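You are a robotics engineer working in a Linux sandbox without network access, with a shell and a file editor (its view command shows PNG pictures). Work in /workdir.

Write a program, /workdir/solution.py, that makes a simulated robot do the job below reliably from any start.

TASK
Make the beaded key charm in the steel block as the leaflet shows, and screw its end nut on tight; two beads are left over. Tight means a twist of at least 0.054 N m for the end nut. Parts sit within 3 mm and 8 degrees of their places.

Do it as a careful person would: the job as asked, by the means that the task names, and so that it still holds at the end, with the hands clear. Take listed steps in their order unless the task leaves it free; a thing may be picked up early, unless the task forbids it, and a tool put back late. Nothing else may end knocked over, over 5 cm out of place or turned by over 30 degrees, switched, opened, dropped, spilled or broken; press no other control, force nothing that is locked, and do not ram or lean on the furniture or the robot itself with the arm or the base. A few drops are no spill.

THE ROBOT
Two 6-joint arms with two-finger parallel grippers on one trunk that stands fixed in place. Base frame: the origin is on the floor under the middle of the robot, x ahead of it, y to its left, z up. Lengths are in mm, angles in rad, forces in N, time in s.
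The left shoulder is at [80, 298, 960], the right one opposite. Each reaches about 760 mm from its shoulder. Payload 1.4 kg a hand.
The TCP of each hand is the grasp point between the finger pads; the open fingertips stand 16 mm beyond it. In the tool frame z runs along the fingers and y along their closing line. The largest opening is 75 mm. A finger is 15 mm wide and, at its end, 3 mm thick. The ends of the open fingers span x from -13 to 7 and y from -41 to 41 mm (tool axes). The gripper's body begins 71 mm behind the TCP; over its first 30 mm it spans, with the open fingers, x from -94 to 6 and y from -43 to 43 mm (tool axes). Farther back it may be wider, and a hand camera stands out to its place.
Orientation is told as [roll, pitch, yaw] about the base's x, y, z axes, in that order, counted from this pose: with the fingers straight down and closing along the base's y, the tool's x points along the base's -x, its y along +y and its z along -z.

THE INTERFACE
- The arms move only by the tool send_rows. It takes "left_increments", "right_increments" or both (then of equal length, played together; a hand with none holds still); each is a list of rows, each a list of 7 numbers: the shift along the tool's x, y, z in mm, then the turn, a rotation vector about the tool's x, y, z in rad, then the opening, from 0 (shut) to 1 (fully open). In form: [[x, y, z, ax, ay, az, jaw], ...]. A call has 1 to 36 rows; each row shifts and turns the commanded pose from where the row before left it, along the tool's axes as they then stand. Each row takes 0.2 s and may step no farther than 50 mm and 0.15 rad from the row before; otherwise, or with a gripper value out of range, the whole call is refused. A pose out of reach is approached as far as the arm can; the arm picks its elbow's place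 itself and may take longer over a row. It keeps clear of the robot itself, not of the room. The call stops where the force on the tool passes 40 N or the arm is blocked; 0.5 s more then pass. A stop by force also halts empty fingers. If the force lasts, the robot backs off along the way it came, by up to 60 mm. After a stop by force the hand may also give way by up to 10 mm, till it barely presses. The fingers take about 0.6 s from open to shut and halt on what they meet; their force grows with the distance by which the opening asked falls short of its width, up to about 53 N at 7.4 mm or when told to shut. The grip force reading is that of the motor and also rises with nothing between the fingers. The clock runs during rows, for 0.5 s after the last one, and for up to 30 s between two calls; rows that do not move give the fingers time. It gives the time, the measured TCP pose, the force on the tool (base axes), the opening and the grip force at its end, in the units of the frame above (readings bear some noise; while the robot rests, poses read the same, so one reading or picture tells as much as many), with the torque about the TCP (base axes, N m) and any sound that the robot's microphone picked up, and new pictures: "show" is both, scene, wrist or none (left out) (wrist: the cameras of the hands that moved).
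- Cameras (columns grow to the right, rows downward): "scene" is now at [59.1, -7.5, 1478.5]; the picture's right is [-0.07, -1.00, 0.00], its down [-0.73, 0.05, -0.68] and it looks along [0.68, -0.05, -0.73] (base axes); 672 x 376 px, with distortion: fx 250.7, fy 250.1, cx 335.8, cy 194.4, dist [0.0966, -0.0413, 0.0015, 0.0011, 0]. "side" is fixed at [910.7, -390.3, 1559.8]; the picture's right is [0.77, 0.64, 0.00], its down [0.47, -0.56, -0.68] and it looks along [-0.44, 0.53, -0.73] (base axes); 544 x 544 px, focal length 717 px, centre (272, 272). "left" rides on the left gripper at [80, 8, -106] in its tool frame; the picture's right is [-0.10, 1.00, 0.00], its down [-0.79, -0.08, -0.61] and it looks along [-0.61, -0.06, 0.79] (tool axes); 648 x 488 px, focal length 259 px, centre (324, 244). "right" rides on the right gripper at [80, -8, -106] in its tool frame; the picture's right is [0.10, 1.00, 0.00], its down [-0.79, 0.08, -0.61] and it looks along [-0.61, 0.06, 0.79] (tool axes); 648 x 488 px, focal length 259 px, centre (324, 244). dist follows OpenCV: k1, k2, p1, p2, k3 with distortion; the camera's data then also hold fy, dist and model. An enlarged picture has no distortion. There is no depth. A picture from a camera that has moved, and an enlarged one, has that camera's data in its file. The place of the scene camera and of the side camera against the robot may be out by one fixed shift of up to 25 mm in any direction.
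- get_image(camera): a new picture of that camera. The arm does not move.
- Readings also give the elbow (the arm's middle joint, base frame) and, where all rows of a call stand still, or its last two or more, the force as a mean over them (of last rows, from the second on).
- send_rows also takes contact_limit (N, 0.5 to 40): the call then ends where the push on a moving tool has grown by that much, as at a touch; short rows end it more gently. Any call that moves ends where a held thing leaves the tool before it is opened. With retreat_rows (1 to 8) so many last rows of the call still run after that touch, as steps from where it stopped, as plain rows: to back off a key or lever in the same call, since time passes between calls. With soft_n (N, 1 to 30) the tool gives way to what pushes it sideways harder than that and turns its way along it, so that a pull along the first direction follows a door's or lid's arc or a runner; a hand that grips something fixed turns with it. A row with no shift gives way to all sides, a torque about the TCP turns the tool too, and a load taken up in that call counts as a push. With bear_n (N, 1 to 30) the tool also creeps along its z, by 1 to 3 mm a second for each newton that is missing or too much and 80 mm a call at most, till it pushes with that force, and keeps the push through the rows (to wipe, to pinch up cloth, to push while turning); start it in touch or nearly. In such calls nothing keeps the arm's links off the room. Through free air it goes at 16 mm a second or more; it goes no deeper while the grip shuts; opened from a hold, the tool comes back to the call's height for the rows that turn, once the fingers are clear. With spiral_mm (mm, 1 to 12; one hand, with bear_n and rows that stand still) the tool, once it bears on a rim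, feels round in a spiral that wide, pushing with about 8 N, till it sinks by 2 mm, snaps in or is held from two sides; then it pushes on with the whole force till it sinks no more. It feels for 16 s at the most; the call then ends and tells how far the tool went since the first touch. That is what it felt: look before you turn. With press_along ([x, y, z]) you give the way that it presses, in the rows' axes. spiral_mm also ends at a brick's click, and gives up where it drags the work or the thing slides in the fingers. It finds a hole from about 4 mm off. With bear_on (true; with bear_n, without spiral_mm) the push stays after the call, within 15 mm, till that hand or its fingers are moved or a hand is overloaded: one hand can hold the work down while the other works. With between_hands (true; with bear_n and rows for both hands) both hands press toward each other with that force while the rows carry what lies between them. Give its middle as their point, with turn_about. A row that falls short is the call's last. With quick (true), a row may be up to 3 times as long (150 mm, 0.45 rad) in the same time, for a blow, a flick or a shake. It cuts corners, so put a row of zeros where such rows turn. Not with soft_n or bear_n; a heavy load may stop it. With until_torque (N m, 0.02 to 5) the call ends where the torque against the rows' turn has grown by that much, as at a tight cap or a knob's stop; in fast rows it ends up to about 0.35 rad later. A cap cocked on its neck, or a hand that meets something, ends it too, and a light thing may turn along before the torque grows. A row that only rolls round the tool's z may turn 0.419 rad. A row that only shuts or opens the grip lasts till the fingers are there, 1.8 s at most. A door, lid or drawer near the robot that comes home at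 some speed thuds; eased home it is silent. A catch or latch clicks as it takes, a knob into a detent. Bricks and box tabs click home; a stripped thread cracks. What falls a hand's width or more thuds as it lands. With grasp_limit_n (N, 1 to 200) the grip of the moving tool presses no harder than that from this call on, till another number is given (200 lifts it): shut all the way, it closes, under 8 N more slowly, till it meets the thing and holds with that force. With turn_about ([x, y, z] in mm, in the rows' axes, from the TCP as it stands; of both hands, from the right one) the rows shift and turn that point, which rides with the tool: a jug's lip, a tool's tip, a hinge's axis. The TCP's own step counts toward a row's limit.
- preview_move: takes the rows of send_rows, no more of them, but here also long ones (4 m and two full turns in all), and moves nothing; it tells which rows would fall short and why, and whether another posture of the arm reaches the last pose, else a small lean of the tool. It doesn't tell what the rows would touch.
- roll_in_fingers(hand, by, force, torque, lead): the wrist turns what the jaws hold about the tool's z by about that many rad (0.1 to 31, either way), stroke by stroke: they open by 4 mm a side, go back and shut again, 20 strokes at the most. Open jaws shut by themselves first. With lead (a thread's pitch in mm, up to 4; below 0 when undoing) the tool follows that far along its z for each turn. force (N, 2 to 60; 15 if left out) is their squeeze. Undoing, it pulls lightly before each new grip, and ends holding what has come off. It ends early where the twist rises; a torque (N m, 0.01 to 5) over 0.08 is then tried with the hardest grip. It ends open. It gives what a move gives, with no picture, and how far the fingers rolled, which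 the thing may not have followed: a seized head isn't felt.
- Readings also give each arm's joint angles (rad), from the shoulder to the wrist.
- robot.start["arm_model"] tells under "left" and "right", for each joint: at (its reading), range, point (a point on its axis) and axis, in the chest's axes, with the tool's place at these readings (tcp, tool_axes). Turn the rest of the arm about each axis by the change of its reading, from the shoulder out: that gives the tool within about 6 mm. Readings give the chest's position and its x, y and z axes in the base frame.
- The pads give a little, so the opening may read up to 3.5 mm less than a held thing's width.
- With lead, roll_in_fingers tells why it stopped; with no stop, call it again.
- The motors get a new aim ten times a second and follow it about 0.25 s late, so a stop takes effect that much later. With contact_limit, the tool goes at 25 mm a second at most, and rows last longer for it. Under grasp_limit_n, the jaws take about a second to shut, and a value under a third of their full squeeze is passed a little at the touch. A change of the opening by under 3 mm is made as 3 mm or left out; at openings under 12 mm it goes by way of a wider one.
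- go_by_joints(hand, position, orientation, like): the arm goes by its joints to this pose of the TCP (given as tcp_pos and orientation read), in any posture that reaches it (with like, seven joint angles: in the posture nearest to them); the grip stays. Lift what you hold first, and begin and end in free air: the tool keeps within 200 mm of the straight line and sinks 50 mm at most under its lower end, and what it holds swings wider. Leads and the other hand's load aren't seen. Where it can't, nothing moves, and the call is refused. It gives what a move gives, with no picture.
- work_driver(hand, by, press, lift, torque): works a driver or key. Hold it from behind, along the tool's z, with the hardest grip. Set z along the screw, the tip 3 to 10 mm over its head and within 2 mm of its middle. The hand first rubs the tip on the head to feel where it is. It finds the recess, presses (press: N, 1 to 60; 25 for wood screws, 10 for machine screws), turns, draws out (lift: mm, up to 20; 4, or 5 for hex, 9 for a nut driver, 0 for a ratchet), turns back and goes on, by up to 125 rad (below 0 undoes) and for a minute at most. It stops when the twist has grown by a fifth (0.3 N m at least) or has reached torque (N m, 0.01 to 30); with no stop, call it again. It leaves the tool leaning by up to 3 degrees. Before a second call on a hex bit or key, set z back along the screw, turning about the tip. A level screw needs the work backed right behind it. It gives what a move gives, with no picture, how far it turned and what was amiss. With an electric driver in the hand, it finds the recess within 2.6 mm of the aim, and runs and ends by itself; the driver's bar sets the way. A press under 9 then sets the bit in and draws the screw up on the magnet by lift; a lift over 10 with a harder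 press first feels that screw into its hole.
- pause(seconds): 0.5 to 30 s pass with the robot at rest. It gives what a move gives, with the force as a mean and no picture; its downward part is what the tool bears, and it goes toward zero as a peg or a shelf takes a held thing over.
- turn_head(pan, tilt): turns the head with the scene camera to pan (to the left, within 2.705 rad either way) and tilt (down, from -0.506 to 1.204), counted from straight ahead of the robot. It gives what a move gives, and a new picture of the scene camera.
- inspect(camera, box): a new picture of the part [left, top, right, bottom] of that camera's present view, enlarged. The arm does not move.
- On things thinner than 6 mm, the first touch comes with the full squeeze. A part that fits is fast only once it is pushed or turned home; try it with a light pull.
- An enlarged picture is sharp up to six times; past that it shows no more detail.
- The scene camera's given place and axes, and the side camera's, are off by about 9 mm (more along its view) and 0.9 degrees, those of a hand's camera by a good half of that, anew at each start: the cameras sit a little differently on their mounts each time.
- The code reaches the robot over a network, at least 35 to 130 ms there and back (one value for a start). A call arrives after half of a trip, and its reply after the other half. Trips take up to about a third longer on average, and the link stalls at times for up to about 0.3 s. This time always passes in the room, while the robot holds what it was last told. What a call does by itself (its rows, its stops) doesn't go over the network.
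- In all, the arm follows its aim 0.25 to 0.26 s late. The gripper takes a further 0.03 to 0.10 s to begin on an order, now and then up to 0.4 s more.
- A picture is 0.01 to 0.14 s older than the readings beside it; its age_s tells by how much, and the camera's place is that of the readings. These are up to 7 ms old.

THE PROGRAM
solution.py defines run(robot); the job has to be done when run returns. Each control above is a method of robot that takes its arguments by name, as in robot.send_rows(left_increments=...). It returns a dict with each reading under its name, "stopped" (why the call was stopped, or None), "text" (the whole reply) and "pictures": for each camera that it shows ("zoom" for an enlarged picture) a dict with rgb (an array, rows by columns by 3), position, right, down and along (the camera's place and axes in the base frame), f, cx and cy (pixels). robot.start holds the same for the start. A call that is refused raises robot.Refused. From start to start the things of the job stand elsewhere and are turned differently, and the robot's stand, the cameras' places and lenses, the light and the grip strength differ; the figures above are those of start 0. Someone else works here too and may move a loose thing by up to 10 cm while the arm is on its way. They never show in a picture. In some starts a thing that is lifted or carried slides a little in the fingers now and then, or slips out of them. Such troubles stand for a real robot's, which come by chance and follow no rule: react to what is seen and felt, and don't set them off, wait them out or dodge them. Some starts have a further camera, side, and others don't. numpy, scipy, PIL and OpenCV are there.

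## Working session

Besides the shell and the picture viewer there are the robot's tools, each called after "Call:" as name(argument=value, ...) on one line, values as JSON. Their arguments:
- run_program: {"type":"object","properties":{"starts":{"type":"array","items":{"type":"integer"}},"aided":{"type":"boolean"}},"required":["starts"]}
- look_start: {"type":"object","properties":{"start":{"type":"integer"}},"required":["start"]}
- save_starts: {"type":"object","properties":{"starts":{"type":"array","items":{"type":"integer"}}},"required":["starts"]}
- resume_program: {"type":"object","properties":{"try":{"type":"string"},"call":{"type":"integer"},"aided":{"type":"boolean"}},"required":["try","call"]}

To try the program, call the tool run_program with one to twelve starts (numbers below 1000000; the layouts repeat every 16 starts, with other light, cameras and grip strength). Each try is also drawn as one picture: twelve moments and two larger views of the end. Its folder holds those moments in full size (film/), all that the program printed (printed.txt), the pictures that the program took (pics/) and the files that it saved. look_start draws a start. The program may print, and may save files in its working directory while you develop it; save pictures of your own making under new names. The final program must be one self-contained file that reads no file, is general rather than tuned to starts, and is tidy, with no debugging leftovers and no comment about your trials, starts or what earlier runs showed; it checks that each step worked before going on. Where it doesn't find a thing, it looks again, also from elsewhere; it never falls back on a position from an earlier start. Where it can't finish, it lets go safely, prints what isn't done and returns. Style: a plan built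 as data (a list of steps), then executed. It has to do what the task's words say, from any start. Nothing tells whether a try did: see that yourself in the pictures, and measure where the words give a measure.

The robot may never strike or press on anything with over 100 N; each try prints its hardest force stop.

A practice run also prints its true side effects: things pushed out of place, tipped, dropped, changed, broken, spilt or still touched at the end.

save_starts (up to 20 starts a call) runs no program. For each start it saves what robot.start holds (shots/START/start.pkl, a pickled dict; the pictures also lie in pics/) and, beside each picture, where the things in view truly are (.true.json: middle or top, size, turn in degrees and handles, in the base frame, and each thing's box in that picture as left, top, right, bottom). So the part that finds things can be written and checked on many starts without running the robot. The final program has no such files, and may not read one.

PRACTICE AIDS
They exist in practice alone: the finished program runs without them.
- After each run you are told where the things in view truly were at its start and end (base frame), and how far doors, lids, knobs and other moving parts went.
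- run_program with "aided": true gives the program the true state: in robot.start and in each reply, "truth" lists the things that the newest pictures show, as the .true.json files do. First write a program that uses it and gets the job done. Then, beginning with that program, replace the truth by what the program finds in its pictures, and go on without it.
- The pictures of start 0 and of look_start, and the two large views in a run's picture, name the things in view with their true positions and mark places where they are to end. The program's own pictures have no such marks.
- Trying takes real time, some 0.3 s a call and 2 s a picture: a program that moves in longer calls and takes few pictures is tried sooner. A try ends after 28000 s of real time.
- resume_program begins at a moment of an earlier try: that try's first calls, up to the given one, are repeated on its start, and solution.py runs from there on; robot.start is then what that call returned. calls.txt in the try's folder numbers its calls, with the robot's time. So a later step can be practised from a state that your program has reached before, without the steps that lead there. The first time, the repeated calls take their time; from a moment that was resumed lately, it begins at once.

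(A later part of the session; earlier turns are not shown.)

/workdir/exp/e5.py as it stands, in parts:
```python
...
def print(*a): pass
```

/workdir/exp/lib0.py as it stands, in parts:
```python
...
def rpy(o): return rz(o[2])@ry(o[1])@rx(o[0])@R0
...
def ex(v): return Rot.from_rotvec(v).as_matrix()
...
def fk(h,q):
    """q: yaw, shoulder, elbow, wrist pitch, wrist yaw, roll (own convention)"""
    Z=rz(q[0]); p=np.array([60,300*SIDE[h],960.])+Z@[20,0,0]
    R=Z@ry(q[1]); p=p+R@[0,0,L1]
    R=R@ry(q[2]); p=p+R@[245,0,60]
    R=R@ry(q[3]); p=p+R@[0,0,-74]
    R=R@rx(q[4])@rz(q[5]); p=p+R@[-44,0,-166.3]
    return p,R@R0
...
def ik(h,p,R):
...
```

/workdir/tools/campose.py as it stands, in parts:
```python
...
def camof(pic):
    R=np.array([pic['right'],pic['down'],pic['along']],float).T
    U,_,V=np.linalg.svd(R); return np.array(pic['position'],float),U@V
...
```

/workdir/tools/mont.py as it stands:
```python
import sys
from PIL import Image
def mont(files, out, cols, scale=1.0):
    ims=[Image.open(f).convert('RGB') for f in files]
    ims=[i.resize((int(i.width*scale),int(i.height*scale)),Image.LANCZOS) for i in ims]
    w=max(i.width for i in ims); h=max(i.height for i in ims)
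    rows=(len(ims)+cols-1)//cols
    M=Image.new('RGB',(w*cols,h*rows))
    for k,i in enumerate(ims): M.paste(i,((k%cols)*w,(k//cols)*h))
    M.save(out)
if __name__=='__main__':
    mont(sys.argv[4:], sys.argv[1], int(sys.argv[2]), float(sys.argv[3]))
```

Call:
run_program(starts=[0,2,4,5,6,9,11,13])

```text
start 0: the program ran to its end; ended at 73 s after 50 calls; force stops 0; side effects: none; picture: runs/007_start0/film.png
truly, at the start (base frame, mm): charm bar middle [527.0, -72.0, 810.0], turned -90.0 degrees; brass spacer bead middle [572.0, 245.0, 745.0], turned -70.0 degrees; round birch bead middle [424.0, 258.0, 755.0], turned -161.0 degrees; teal faceted bead middle [459.0, -79.0, 754.0], turned 12.0 degrees; white disc bead middle [484.0, 171.0, 751.0], turned 65.0 degrees; round red bead middle [590.0, 339.0, 748.0], turned 45.0 degrees; walnut barrel bead middle [449.0, 294.0, 756.0], turned -85.0 degrees; brass spacer bead middle [504.0, -184.0, 751.0], turned -23.0 degrees; end nut middle [527.0, -29.0, 747.0], turned 108.0 degrees; bead board middle [484.0, 245.0, 743.0], turned -85.0 degrees; round blue bead middle [524.0, 196.0, 754.0], turned -85.0 degrees; slotted steel block middle [512.0, 68.0, 754.0], turned -90.0 degrees; yellow faceted bead middle [462.0, -114.0, 753.0], turned -90.0 degrees; bar board middle [492.0, -112.0, 748.0], turned -90.0 degrees
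truly, at the end (base frame, mm): charm bar middle [527.0, -72.0, 810.0], turned -90.0 degrees; brass spacer bead middle [572.0, 245.0, 745.0], turned -70.0 degrees; round birch bead middle [424.0, 258.0, 755.0], turned -161.0 degrees; teal faceted bead middle [459.0, -79.0, 754.0], turned 12.0 degrees; white disc bead middle [484.0, 171.0, 751.0], turned 65.0 degrees; round red bead middle [590.0, 339.0, 748.0], turned 45.0 degrees; walnut barrel bead middle [449.0, 294.0, 756.0], turned -85.0 degrees; brass spacer bead middle [504.0, -184.0, 751.0], turned -23.0 degrees; end nut middle [527.0, -29.0, 747.0], turned 108.0 degrees; slotted steel block middle [512.0, 68.0, 754.0], turned -90.0 degrees; yellow faceted bead middle [462.0, -114.0, 753.0], turned -90.0 degrees; bar board middle [492.0, -112.0, 748.0], turned -90.0 degrees; round blue bead middle [524.0, 196.0, 754.0], turned -85.0 degrees; bead board middle [484.0, 245.0, 743.0], turned -85.0 degrees; leaflet middle [811.0, 38.0, 873.0], turned -100.0 degrees

start 2: the program ran to its end; ended at 13 s after 16 calls; force stops 0; side effects: none; picture: runs/007_start2/film.png
truly, at the start (base frame, mm): charm bar middle [574.0, -121.0, 810.0], turned -93.0 degrees; brass spacer bead middle [564.0, 202.0, 751.0], turned 44.0 degrees; round birch bead middle [468.0, 222.0, 755.0], turned -80.0 degrees; teal faceted bead middle [460.0, -133.0, 750.0], turned 18.0 degrees; white disc bead middle [507.0, 171.0, 751.0], turned -135.0 degrees; round red bead middle [596.0, 263.0, 748.0], turned 94.0 degrees; walnut barrel bead middle [472.0, 251.0, 756.0], turned -81.0 degrees; brass spacer bead middle [489.0, -238.0, 748.0], turned -36.0 degrees; end nut middle [547.0, -260.0, 747.0],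 turned -8.0 degrees; bead board middle [509.0, 204.0, 743.0], turned -81.0 degrees; round blue bead middle [552.0, 158.0, 754.0], turned -81.0 degrees; slotted steel block middle [562.0, 18.0, 754.0], turned -90.0 degrees; yellow faceted bead middle [507.0, -160.0, 753.0], turned -93.0 degrees; bar board middle [537.0, -160.0, 748.0], turned -93.0 degrees
truly, at the end (base frame, mm): charm bar middle [574.0, -121.0, 810.0], turned -93.0 degrees; brass spacer bead middle [564.0, 202.0, 751.0], turned 44.0 degrees; round birch bead middle [468.0, 222.0, 755.0], turned -80.0 degrees; teal faceted bead middle [460.0, -133.0, 750.0], turned 18.0 degrees; white disc bead middle [507.0, 171.0, 751.0], turned -135.0 degrees; round red bead middle [596.0, 263.0, 748.0], turned 94.0 degrees; walnut barrel bead middle [472.0, 251.0, 756.0], turned -81.0 degrees; brass spacer bead middle [489.0, -238.0, 748.0], turned -36.0 degrees; end nut middle [547.0, -260.0, 747.0], turned -8.0 degrees

start 4: the program ran to its end; ended at 9 s after 16 calls; force stops 0; side effects: none; picture: runs/007_start4/film.png
truly, at the start (base frame, mm): charm bar middle [477.0, -122.0, 810.0], turned -90.0 degrees; brass spacer bead middle [516.0, 182.0, 745.0], turned 172.0 degrees; round birch bead middle [423.0, 179.0, 755.0], turned -106.0 degrees; teal faceted bead middle [398.0, -120.0, 754.0], turned 43.0 degrees; white disc bead middle [419.0, 111.0, 745.0], turned 126.0 degrees; round red bead middle [560.0, 282.0, 748.0], turned 59.0 degrees; walnut barrel bead middle [414.0, 241.0, 756.0], turned 95.0 degrees; brass spacer bead middle [368.0, -246.0, 745.0], turned 5.0 degrees; end nut middle [522.0, -168.0, 747.0], turned -87.0 degrees; yellow faceted bead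 middle [412.0, -164.0, 753.0], turned -90.0 degrees; bar board middle [442.0, -162.0, 748.0], turned -90.0 degrees; bead board middle [429.0, 207.0, 743.0], turned -87.0 degrees
truly, at the end (base frame, mm): charm bar middle [477.0, -122.0, 810.0], turned -90.0 degrees; brass spacer bead middle [516.0, 182.0, 745.0], turned 172.0 degrees; round birch bead middle [423.0, 179.0, 755.0], turned -106.0 degrees; teal faceted bead middle [398.0, -120.0, 754.0], turned 43.0 degrees; white disc bead middle [419.0, 111.0, 745.0], turned 126.0 degrees; round red bead middle [560.0, 282.0, 748.0], turned 59.0 degrees; walnut barrel bead middle [414.0, 241.0, 756.0], turned 95.0 degrees; brass spacer bead middle [368.0, -246.0, 745.0], turned 5.0 degrees; end nut middle [522.0, -168.0, 747.0], turned -87.0 degrees; bead board middle [429.0, 207.0, 743.0], turned -87.0 degrees; yellow faceted bead middle [412.0, -164.0, 753.0], turned -90.0 degrees

start 5: the program ran to its end; ended at 11 s after 16 calls; force stops 0; side effects: none; picture: runs/007_start5/film.png
truly, at the start (base frame, mm): charm bar middle [527.0, -72.0, 810.0], turned -90.0 degrees; brass spacer bead middle [563.0, 250.0, 748.0], turned 119.0 degrees; round birch bead middle [509.0, 246.0, 755.0], turned 7.0 degrees; teal faceted bead middle [462.0, -60.0, 754.0], turned -90.0 degrees; white disc bead middle [458.0, 178.0, 751.0], turned -105.0 degrees; round red bead middle [562.0, 352.0, 748.0], turned 34.0 degrees; walnut barrel bead middle [485.0, 334.0, 750.0], turned 91.0 degrees; brass spacer bead middle [415.0, -149.0, 745.0], turned 95.0 degrees; end nut middle [410.0, -59.0, 747.0], turned 104.0 degrees; yellow faceted bead middle [462.0, -114.0, 753.0], turned -90.0 degrees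; bead board middle [492.0, 248.0, 743.0], turned -90.0 degrees; bar board middle [492.0, -112.0, 748.0], turned -90.0 degrees
truly, at the end (base frame, mm): charm bar middle [527.0, -72.0, 810.0], turned -90.0 degrees; brass spacer bead middle [563.0, 250.0, 748.0], turned 119.0 degrees; round birch bead middle [509.0, 246.0, 755.0], turned 7.0 degrees; teal faceted bead middle [462.0, -60.0, 754.0], turned -90.0 degrees; white disc bead middle [458.0, 178.0, 751.0], turned -105.0 degrees; round red bead middle [562.0, 352.0, 748.0], turned 34.0 degrees; walnut barrel bead middle [485.0, 334.0, 750.0], turned 91.0 degrees; brass spacer bead middle [415.0, -149.0, 745.0], turned 95.0 degrees; end nut middle [410.0, -59.0, 747.0], turned 104.0 degrees; bead board middle [492.0, 248.0, 743.0], turned -90.0 degrees

start 6: the program ran to its end; ended at 12 s after 16 calls; force stops 0; side effects: none; picture: runs/007_start6/film.png
truly, at the start (base frame, mm): charm bar middle [541.0, -113.0, 810.0], turned -88.0 degrees; brass spacer bead middle [451.0, 202.0, 751.0], turned -79.0 degrees; round birch bead middle [417.0, 188.0, 755.0], turned -74.0 degrees; teal faceted bead middle [475.0, -70.0, 750.0], turned 116.0 degrees; white disc bead middle [423.0, 118.0, 751.0], turned -18.0 degrees; round red bead middle [616.0, 262.0, 748.0], turned -9.0 degrees; walnut barrel bead middle [418.0, 254.0, 756.0], turned -31.0 degrees; brass spacer bead middle [444.0, -234.0, 748.0], turned -58.0 degrees; end nut middle [547.0, -43.0, 747.0], turned 145.0 degrees; bead board middle [445.0, 197.0, 743.0], turned -74.0 degrees; round blue bead middle [494.0, 156.0, 754.0], turned -74.0 degrees; slotted steel block middle [512.0, 18.0, 754.0], turned -90.0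 degrees; yellow faceted bead middle [477.0, -157.0, 753.0], turned -88.0 degrees; bar board middle [507.0, -154.0, 748.0], turned -88.0 degrees
truly, at the end (base frame, mm): charm bar middle [541.0, -113.0, 810.0], turned -88.0 degrees; brass spacer bead middle [451.0, 202.0, 751.0], turned -79.0 degrees; round birch bead middle [417.0, 188.0, 755.0], turned -74.0 degrees; teal faceted bead middle [475.0, -70.0, 750.0], turned 116.0 degrees; white disc bead middle [423.0, 118.0, 751.0], turned -18.0 degrees; round red bead middle [616.0, 262.0, 748.0], turned -9.0 degrees; walnut barrel bead middle [418.0, 254.0, 756.0], turned -31.0 degrees; brass spacer bead middle [444.0, -234.0, 748.0], turned -58.0 degrees; end nut middle [547.0, -43.0, 747.0], turned 145.0 degrees; bead board middle [445.0, 197.0, 743.0], turned -74.0 degrees

start 9: the program ran to its end; ended at 13 s after 16 calls; force stops 0; side effects: none; picture: runs/007_start9/film.png
truly, at the start (base frame, mm): charm bar middle [527.0, -122.0, 810.0], turned -90.0 degrees; brass spacer bead middle [528.0, 198.0, 751.0], turned -90.0 degrees; round birch bead middle [386.0, 240.0, 749.0], turned -91.0 degrees; teal faceted bead middle [460.0, -118.0, 754.0], turned 86.0 degrees; white disc bead middle [429.0, 156.0, 751.0], turned 85.0 degrees; round red bead middle [569.0, 287.0, 748.0], turned 103.0 degrees; walnut barrel bead middle [475.0, 272.0, 756.0], turned 73.0 degrees; brass spacer bead middle [423.0, -247.0, 745.0], turned 90.0 degrees; end nut middle [571.0, -86.0, 747.0], turned 98.0 degrees; bead board middle [492.0, 198.0, 743.0], turned -90.0 degrees; round blue bead middle [528.0, 146.0, 754.0], turned -90.0 degrees; yellow faceted bead middle [462.0, -164.0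, 753.0], turned -90.0 degrees; slotted steel block middle [512.0, 18.0, 754.0], turned -90.0 degrees; bar board middle [492.0, -162.0, 748.0], turned -90.0 degrees
truly, at the end (base frame, mm): charm bar middle [527.0, -122.0, 810.0], turned -90.0 degrees; brass spacer bead middle [528.0, 198.0, 751.0], turned -90.0 degrees; round birch bead middle [386.0, 240.0, 749.0], turned -91.0 degrees; teal faceted bead middle [460.0, -118.0, 754.0], turned 86.0 degrees; white disc bead middle [429.0, 156.0, 751.0], turned 85.0 degrees; round red bead middle [569.0, 287.0, 748.0], turned 103.0 degrees; walnut barrel bead middle [475.0, 272.0, 756.0], turned 73.0 degrees; brass spacer bead middle [423.0, -247.0, 745.0], turned 90.0 degrees; end nut middle [571.0, -86.0, 747.0], turned 98.0 degrees; bead board middle [492.0, 198.0, 743.0], turned -90.0 degrees; yellow faceted bead middle [462.0, -164.0, 753.0], turned -90.0 degrees

start 11: the program ran to its end; ended at 12 s after 16 calls; force stops 0; side effects: none; picture: runs/007_start11/film.png
truly, at the start (base frame, mm): charm bar middle [577.0, -22.0, 810.0], turned -90.0 degrees; brass spacer bead middle [531.0, 315.0, 751.0], turned 45.0 degrees; round birch bead middle [463.0, 341.0, 755.0], turned -171.0 degrees; teal faceted bead middle [505.0, 24.0, 750.0], turned -150.0 degrees; white disc bead middle [506.0, 221.0, 750.0], turned 136.0 degrees; round red bead middle [549.0, 408.0, 748.0], turned -2.0 degrees; walnut barrel bead middle [464.0, 385.0, 750.0], turned -43.0 degrees; brass spacer bead middle [491.0, -100.0, 751.0], turned -64.0 degrees; end nut middle [527.0, -110.0, 753.0], turned 161.0 degrees; bead board middle [525.0, 302.0, 743.0], turned -87.0 degrees; round blue bead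 middle [564.0, 251.0, 754.0], turned -87.0 degrees; slotted steel block middle [562.0, 118.0, 754.0], turned -90.0 degrees; yellow faceted bead middle [512.0, -64.0, 753.0], turned -90.0 degrees
truly, at the end (base frame, mm): charm bar middle [577.0, -22.0, 810.0], turned -90.0 degrees; brass spacer bead middle [531.0, 315.0, 751.0], turned 45.0 degrees; round birch bead middle [463.0, 341.0, 755.0], turned -171.0 degrees; teal faceted bead middle [505.0, 24.0, 750.0], turned -150.0 degrees; white disc bead middle [506.0, 221.0, 750.0], turned 136.0 degrees; round red bead middle [549.0, 408.0, 748.0], turned -2.0 degrees; walnut barrel bead middle [464.0, 385.0, 750.0], turned -43.0 degrees; brass spacer bead middle [491.0, -100.0, 751.0], turned -64.0 degrees; end nut middle [527.0, -110.0, 753.0], turned 161.0 degrees; bead board middle [525.0, 302.0, 743.0], turned -87.0 degrees

start 13: the program ran to its end; ended at 12 s after 16 calls; force stops 0; side effects: none; picture: runs/007_start13/film.png
truly, at the start (base frame, mm): charm bar middle [477.0, -22.0, 810.0], turned -90.0 degrees; brass spacer bead middle [520.0, 330.0, 751.0], turned -72.0 degrees; round birch bead middle [459.0, 312.0, 755.0], turned -112.0 degrees; teal faceted bead middle [387.0, 9.0, 754.0], turned -91.0 degrees; white disc bead middle [440.0, 221.0, 750.0], turned -152.0 degrees; round red bead middle [534.0, 416.0, 748.0], turned 45.0 degrees; walnut barrel bead middle [405.0, 396.0, 748.0], turned 174.0 degrees; brass spacer bead middle [396.0, -151.0, 745.0], turned 172.0 degrees; end nut middle [514.0, -142.0, 747.0], turned 154.0 degrees; bead board middle [457.0, 301.0, 743.0], turned -92.0 degrees; round blue bead middle [492.0, 248.0, 754.0], turned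 -92.0 degrees; slotted steel block middle [462.0, 118.0, 754.0], turned -90.0 degrees; yellow faceted bead middle [412.0, -64.0, 753.0], turned -90.0 degrees; leaflet middle [686.0, 97.0, 873.0], turned -79.0 degrees; bar board middle [442.0, -62.0, 748.0], turned -90.0 degrees
truly, at the end (base frame, mm): charm bar middle [477.0, -22.0, 810.0], turned -90.0 degrees; brass spacer bead middle [520.0, 330.0, 751.0], turned -72.0 degrees; round birch bead middle [459.0, 312.0, 755.0], turned -112.0 degrees; teal faceted bead middle [387.0, 9.0, 754.0], turned -91.0 degrees; white disc bead middle [440.0, 221.0, 750.0], turned -152.0 degrees; round red bead middle [534.0, 416.0, 748.0], turned 45.0 degrees; walnut barrel bead middle [405.0, 396.0, 748.0], turned 174.0 degrees; brass spacer bead middle [396.0, -151.0, 745.0], turned 172.0 degrees; end nut middle [514.0, -142.0, 747.0], turned 154.0 degrees; bead board middle [457.0, 301.0, 743.0], turned -92.0 degrees; round blue bead middle [492.0, 248.0, 754.0], turned -92.0 degrees
```

```bash
cd /workdir; ls -l --time-style=full-iso runs/007_*/log.pkl | awk '{print $7,$9}'
```

```text
11:13:38.730250211 runs/007_start0/log.pkl
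11:12:10.578246989 runs/007_start11/log.pkl
11:13:01.034248833 runs/007_start13/log.pkl
11:13:02.606248891 runs/007_start2/log.pkl
11:12:56.966248684 runs/007_start4/log.pkl
11:12:12.754247069 runs/007_start5/log.pkl
11:12:59.222248767 runs/007_start6/log.pkl
11:12:15.194247158 runs/007_start9/log.pkl
```

```bash
cd /workdir
cat > tools/grip_view.py <<'EOF'
from campose import *
LOG=pickle.load(open('runs/007_start0/log.pkl','rb'))
OFF={'left':(np.radians([-1.09,-.38,-.1,4.61,2.89,-4.26]),np.array([16,-3.3,-3.]),[8.08,-2.77,-6.19],[-.38,.53,.2]),'right':(np.radians([-.39,.19,.05,3.64,.18,1.22]),np.array([12,.3,-2.3]),[3,-8,-5],[-.24,.41,.21])}
def true(h,r):
    p=np.array(r[h+'_tcp_pos']);R=rpy(r[h+'_orientation']); p2,R2=fk(h,ik(h,p,R)+OFF[h][0]); return p,R,p2+OFF[h][1],R2
V=[]
for e in LOG:
    for k,pic in e.get('pics',[]):
        if e['tag'] in('show','obs') and pic['rgb'].shape[1]==648:
            p,R,p2,R2=true('right',e['r']); C,Rc=camof(pic)
            C=p2+R2@(R.T@(C-p)+OFF['right'][2]); Rc=R2@ex(np.radians(OFF['right'][3]))@R.T@Rc
            _,_,pl,Rl=true('left',e['r'])
            V.append((pic,Rl.T@(C-pl),Rl.T@Rc,e['r']['left_opening']))
if __name__=='__main__':
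  ims=[]
  for i,(pic,C,R,o) in enumerate(V):
    print(i,C,pic['f'],o)
    ims.append((255*(pic['rgb']/255.)**.55).astype(np.uint8))
  while len(ims)%4: ims.append(ims[0]*0)
  cv2.imwrite('view/a.png',cv2.resize(np.vstack([np.hstack(ims[i:i+4]) for i in range(0,len(ims),4)]),None,fx=.7,fy=.7,interpolation=cv2.INTER_AREA)[...,::-1])
EOF
python3 tools/grip_view.py;  python3 tools/mont.py view/b.png 3 0.9 $(ls runs/007_start0/pics/*zoom.png | python3 -c "
import sys
from PIL import Image
f=[l.strip() for l in sys.stdin][11:]
print(' '.join(x for x in f if Image.open(x).width>660))")
```

```text
0 [ -45.94 -396.85  -30.07] 258.9 74.5
1 [ -41.65 -398.45 -156.46] 258.9 74.5
2 [ -41.65 -398.45 -156.46] 645.3 74.5
3 [-397.02   34.48  -37.83] 258.9 74.5
4 [-397.29   33.33 -162.4 ] 258.9 74.5
5 [-397.29   33.33 -162.4 ] 645.3 74.5
6 [-396.11   36.31  -39.28] 258.9 22.9
7 [-396.82   34.21 -160.35] 258.9 22.9
8 [-396.82   34.21 -160.35] 645.3 22.9
9 [ 377.73 -116.13  -39.35] 258.9 22.9
10 [ 380.23 -113.93 -166.18] 258.9 22.9
11 [ 380.23 -113.93 -166.18] 645.3 22.9
12 [-28.52 -70.38 295.98] 258.9 74.5
```

View /workdir/view/a.png

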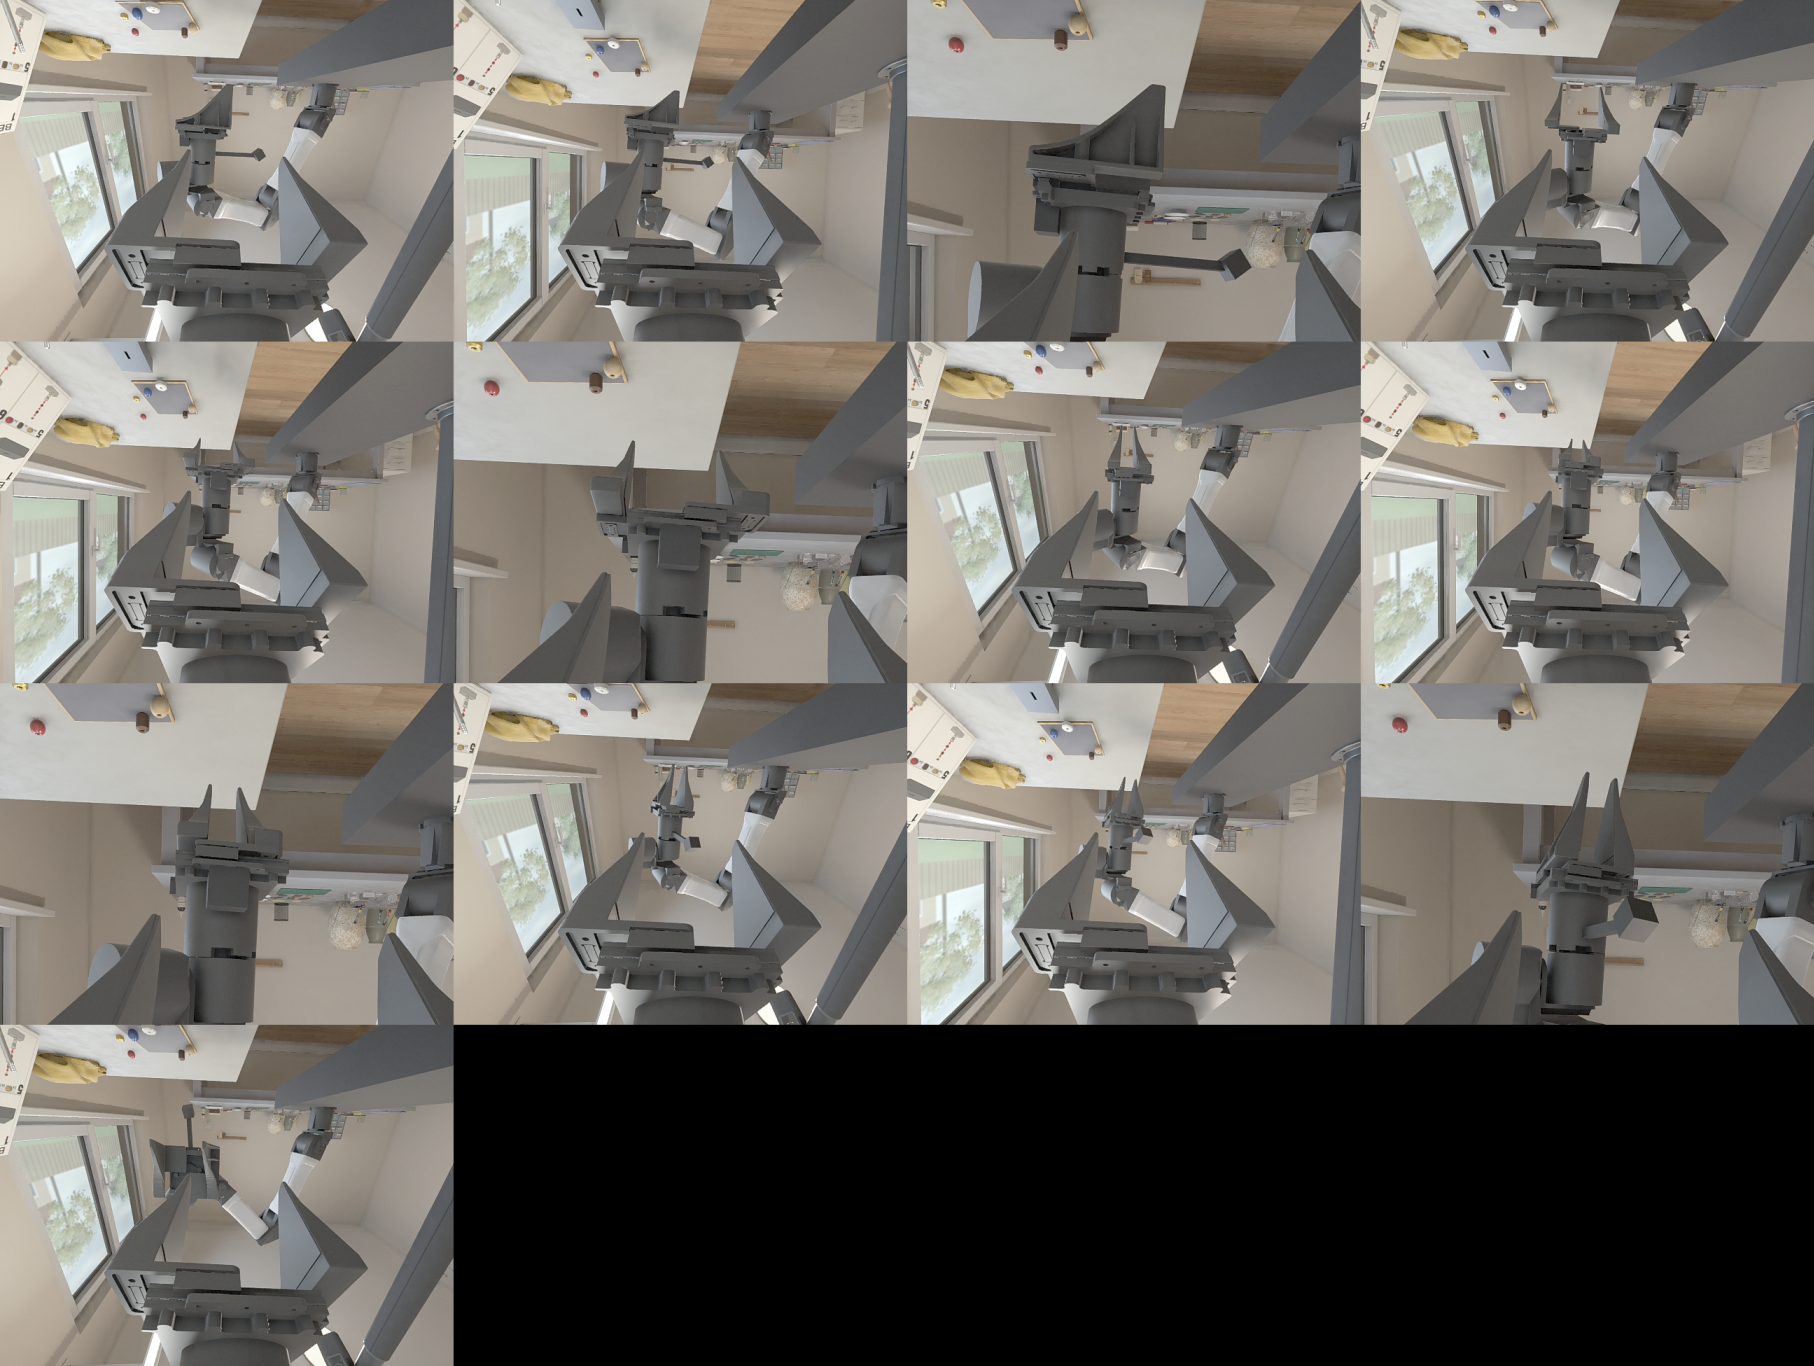

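```bash
cd /workdir && ls -R exp tools | head -50 && cat exp/lib0.py
```

```text
exp:
e1.py
e2.py
e3.py
e4.py
e5.py
lib0.py

tools:
an1.py
an2.py
an3.py
an4.py
campose.py
grip_view.py
mont.py
import numpy as np, pickle, time
from scipy.spatial.transform import Rotation as Rot
np.set_printoptions(precision=2, suppress=True, linewidth=200)
R0=np.diag([-1.,1,-1])
def rx(a): c,s=np.cos(a),np.sin(a); return np.array([[1,0,0],[0,c,-s],[0,s,c]])
def ry(a): c,s=np.cos(a),np.sin(a); return np.array([[c,0,s],[0,1,0],[-s,0,c]])
def rz(a): c,s=np.cos(a),np.sin(a); return np.array([[c,-s,0],[s,c,0],[0,0,1]])
def rpy(o): return rz(o[2])@ry(o[1])@rx(o[0])@R0
def rv(R): return Rot.from_matrix(R).as_rotvec()
def ex(v): return Rot.from_rotvec(v).as_matrix()
def ori(yaw,lean,roll=0): return rz(np.radians(yaw))@ry(-np.radians(lean))@rx(np.radians(roll))@R0
SIDE={'left':1,'right':-1}
L1=264.;L2=np.hypot(245,60);A2=np.arctan2(60,245)
def fk(h,q):
    """q: yaw, shoulder, elbow, wrist pitch, wrist yaw, roll (own convention)"""
    Z=rz(q[0]); p=np.array([60,300*SIDE[h],960.])+Z@[20,0,0]
    R=Z@ry(q[1]); p=p+R@[0,0,L1]
    R=R@ry(q[2]); p=p+R@[245,0,60]
    R=R@ry(q[3]); p=p+R@[0,0,-74]
    R=R@rx(q[4])@rz(q[5]); p=p+R@[-44,0,-166.3]
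    return p,R@R0
def from_reading(h,j):
    s=SIDE[h]
    return np.array([-s*j[0],j[1],j[3]-np.pi/2,j[4]-np.pi/2,s*(j[5]-np.pi/2),s*j[6]])
def ik(h,p,R):
    w=p+R@[-44,0,-166.3]-np.array([60,300*SIDE[h],960.])
    psi=np.arctan2(w[1],w[0]); M=rz(-psi)@R@R0
    b=np.arcsin(np.clip(-M[1,2],-1,1)); a=np.arctan2(M[0,2],M[2,2]); c=np.arctan2(M[1,0],M[1,1])
    x=np.hypot(w[0],w[1])-20+74*np.sin(a); z=w[2]+74*np.cos(a); d=np.hypot(x,z)
    ce=(d*d-L1*L1-L2*L2)/(2*L1*L2)
    if abs(ce)>1: return None
    e=np.arccos(ce)
    sh=np.arctan2(x,z)-np.arctan2(L2*np.sin(e),L1+L2*np.cos(e))
    el=e-(np.pi/2-A2)
    return np.array([psi,sh,el,a-sh-el,b,c])
LOG=[]
class Arm:
    def __init__(s,robot,h):
        s.r=robot;s.h=h;s.last=robot.start
        s.p,s.R=s.pose(); s.jaw=min(1,robot.start[h+"_opening"]/75)
    def pose(s): return np.array(s.last[s.h+'_tcp_pos']),rpy(s.last[s.h+'_orientation'])
    def q(s): return from_reading(s.h,s.last[s.h+'_joint angles'])
    def rows(s,p,R,n=None,jaw=None,speed=25,turn=0.1):
        if jaw is not None: s.jaw=jaw
        w=rv(s.R.T@R); d=np.array(p)-s.p
        n=n or max(1,int(np.ceil(max(np.linalg.norm(d)/speed,np.linalg.norm(w)/turn))))
        out=[]
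        for i in range(n):
            out.append([*(s.R.T@d/n),*(w/n),s.jaw]); s.R=s.R@ex(w/n)
        s.p=np.array(p,float)
        return [[float(x) for x in r] for r in out]
    def send(s,rows,tag='',**kw):
        for i in range(0,len(rows),36):
            s.last=s.r.send_rows(**{s.h+'_increments':rows[i:i+36]},**kw)
        p,R=s.pose()
        LOG.append(dict(tag=tag,h=s.h,p=s.p.copy(),R=s.R.copy(),r={k:v for k,v in s.last.items() if k!='pictures'}))
        qc=ik(s.h,s.p,s.R)
        print(tag,s.h[0],'t%.1f'%s.last['time_s'],'dp',p-s.p,'dR',np.degrees(rv(R@s.R.T)),'dq',None if qc is None else (s.q()-qc)*1000,'F',s.last[s.h+'_force'],s.last['stopped'] or '')
        return s.last
    def go(s,p,R=None,tag='',n=None,jaw=None,still=0,speed=25,turn=0.1,**kw):
        rows=s.rows(p,s.R if R is None else R,n,jaw,speed,turn)+[[0,0,0,0,0,0,s.jaw]]*still
        return s.send(rows,tag,**kw)
LO=np.array([-2.5,-1.5,-1.5,-1.5,-1.5,-2.0]);HI=np.array([2.5,2.0,1.25,0.0-0.04,1.5,2.0])
HI[3]=1.536-np.pi/2; LO[3]=-1.536-np.pi/2
def okq(q,m=0.04): return q is not None and (q>LO+m).all() and (q<HI-m*np.array([1,1,1,0,1,1])).all()
def jgo(a,p,R,tag='',jaw=None,still=1,**kw):
    q0=ik(a.h,a.p,a.R);q1=ik(a.h,np.array(p,float),R)
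    n=int(max(np.abs(q1-q0).max()/0.06,np.linalg.norm(p-a.p)/25,np.linalg.norm(rv(a.R.T@R))/0.08))+1
    rows=[]
    for i in range(1,n+1):
        rows+=a.rows(*fk(a.h,q0+(q1-q0)*i/n),jaw=jaw,speed=45,turn=0.14)
    return a.send(rows+[[0,0,0,0,0,0,a.jaw]]*still,tag,**kw)
def keep(r):
    LOG[-1].setdefault('pics',[]).extend(r['pictures'].items())
PARK={'left':([260,440,1000],ori(0,0)),'right':([260,-440,1000],ori(0,0))}
```

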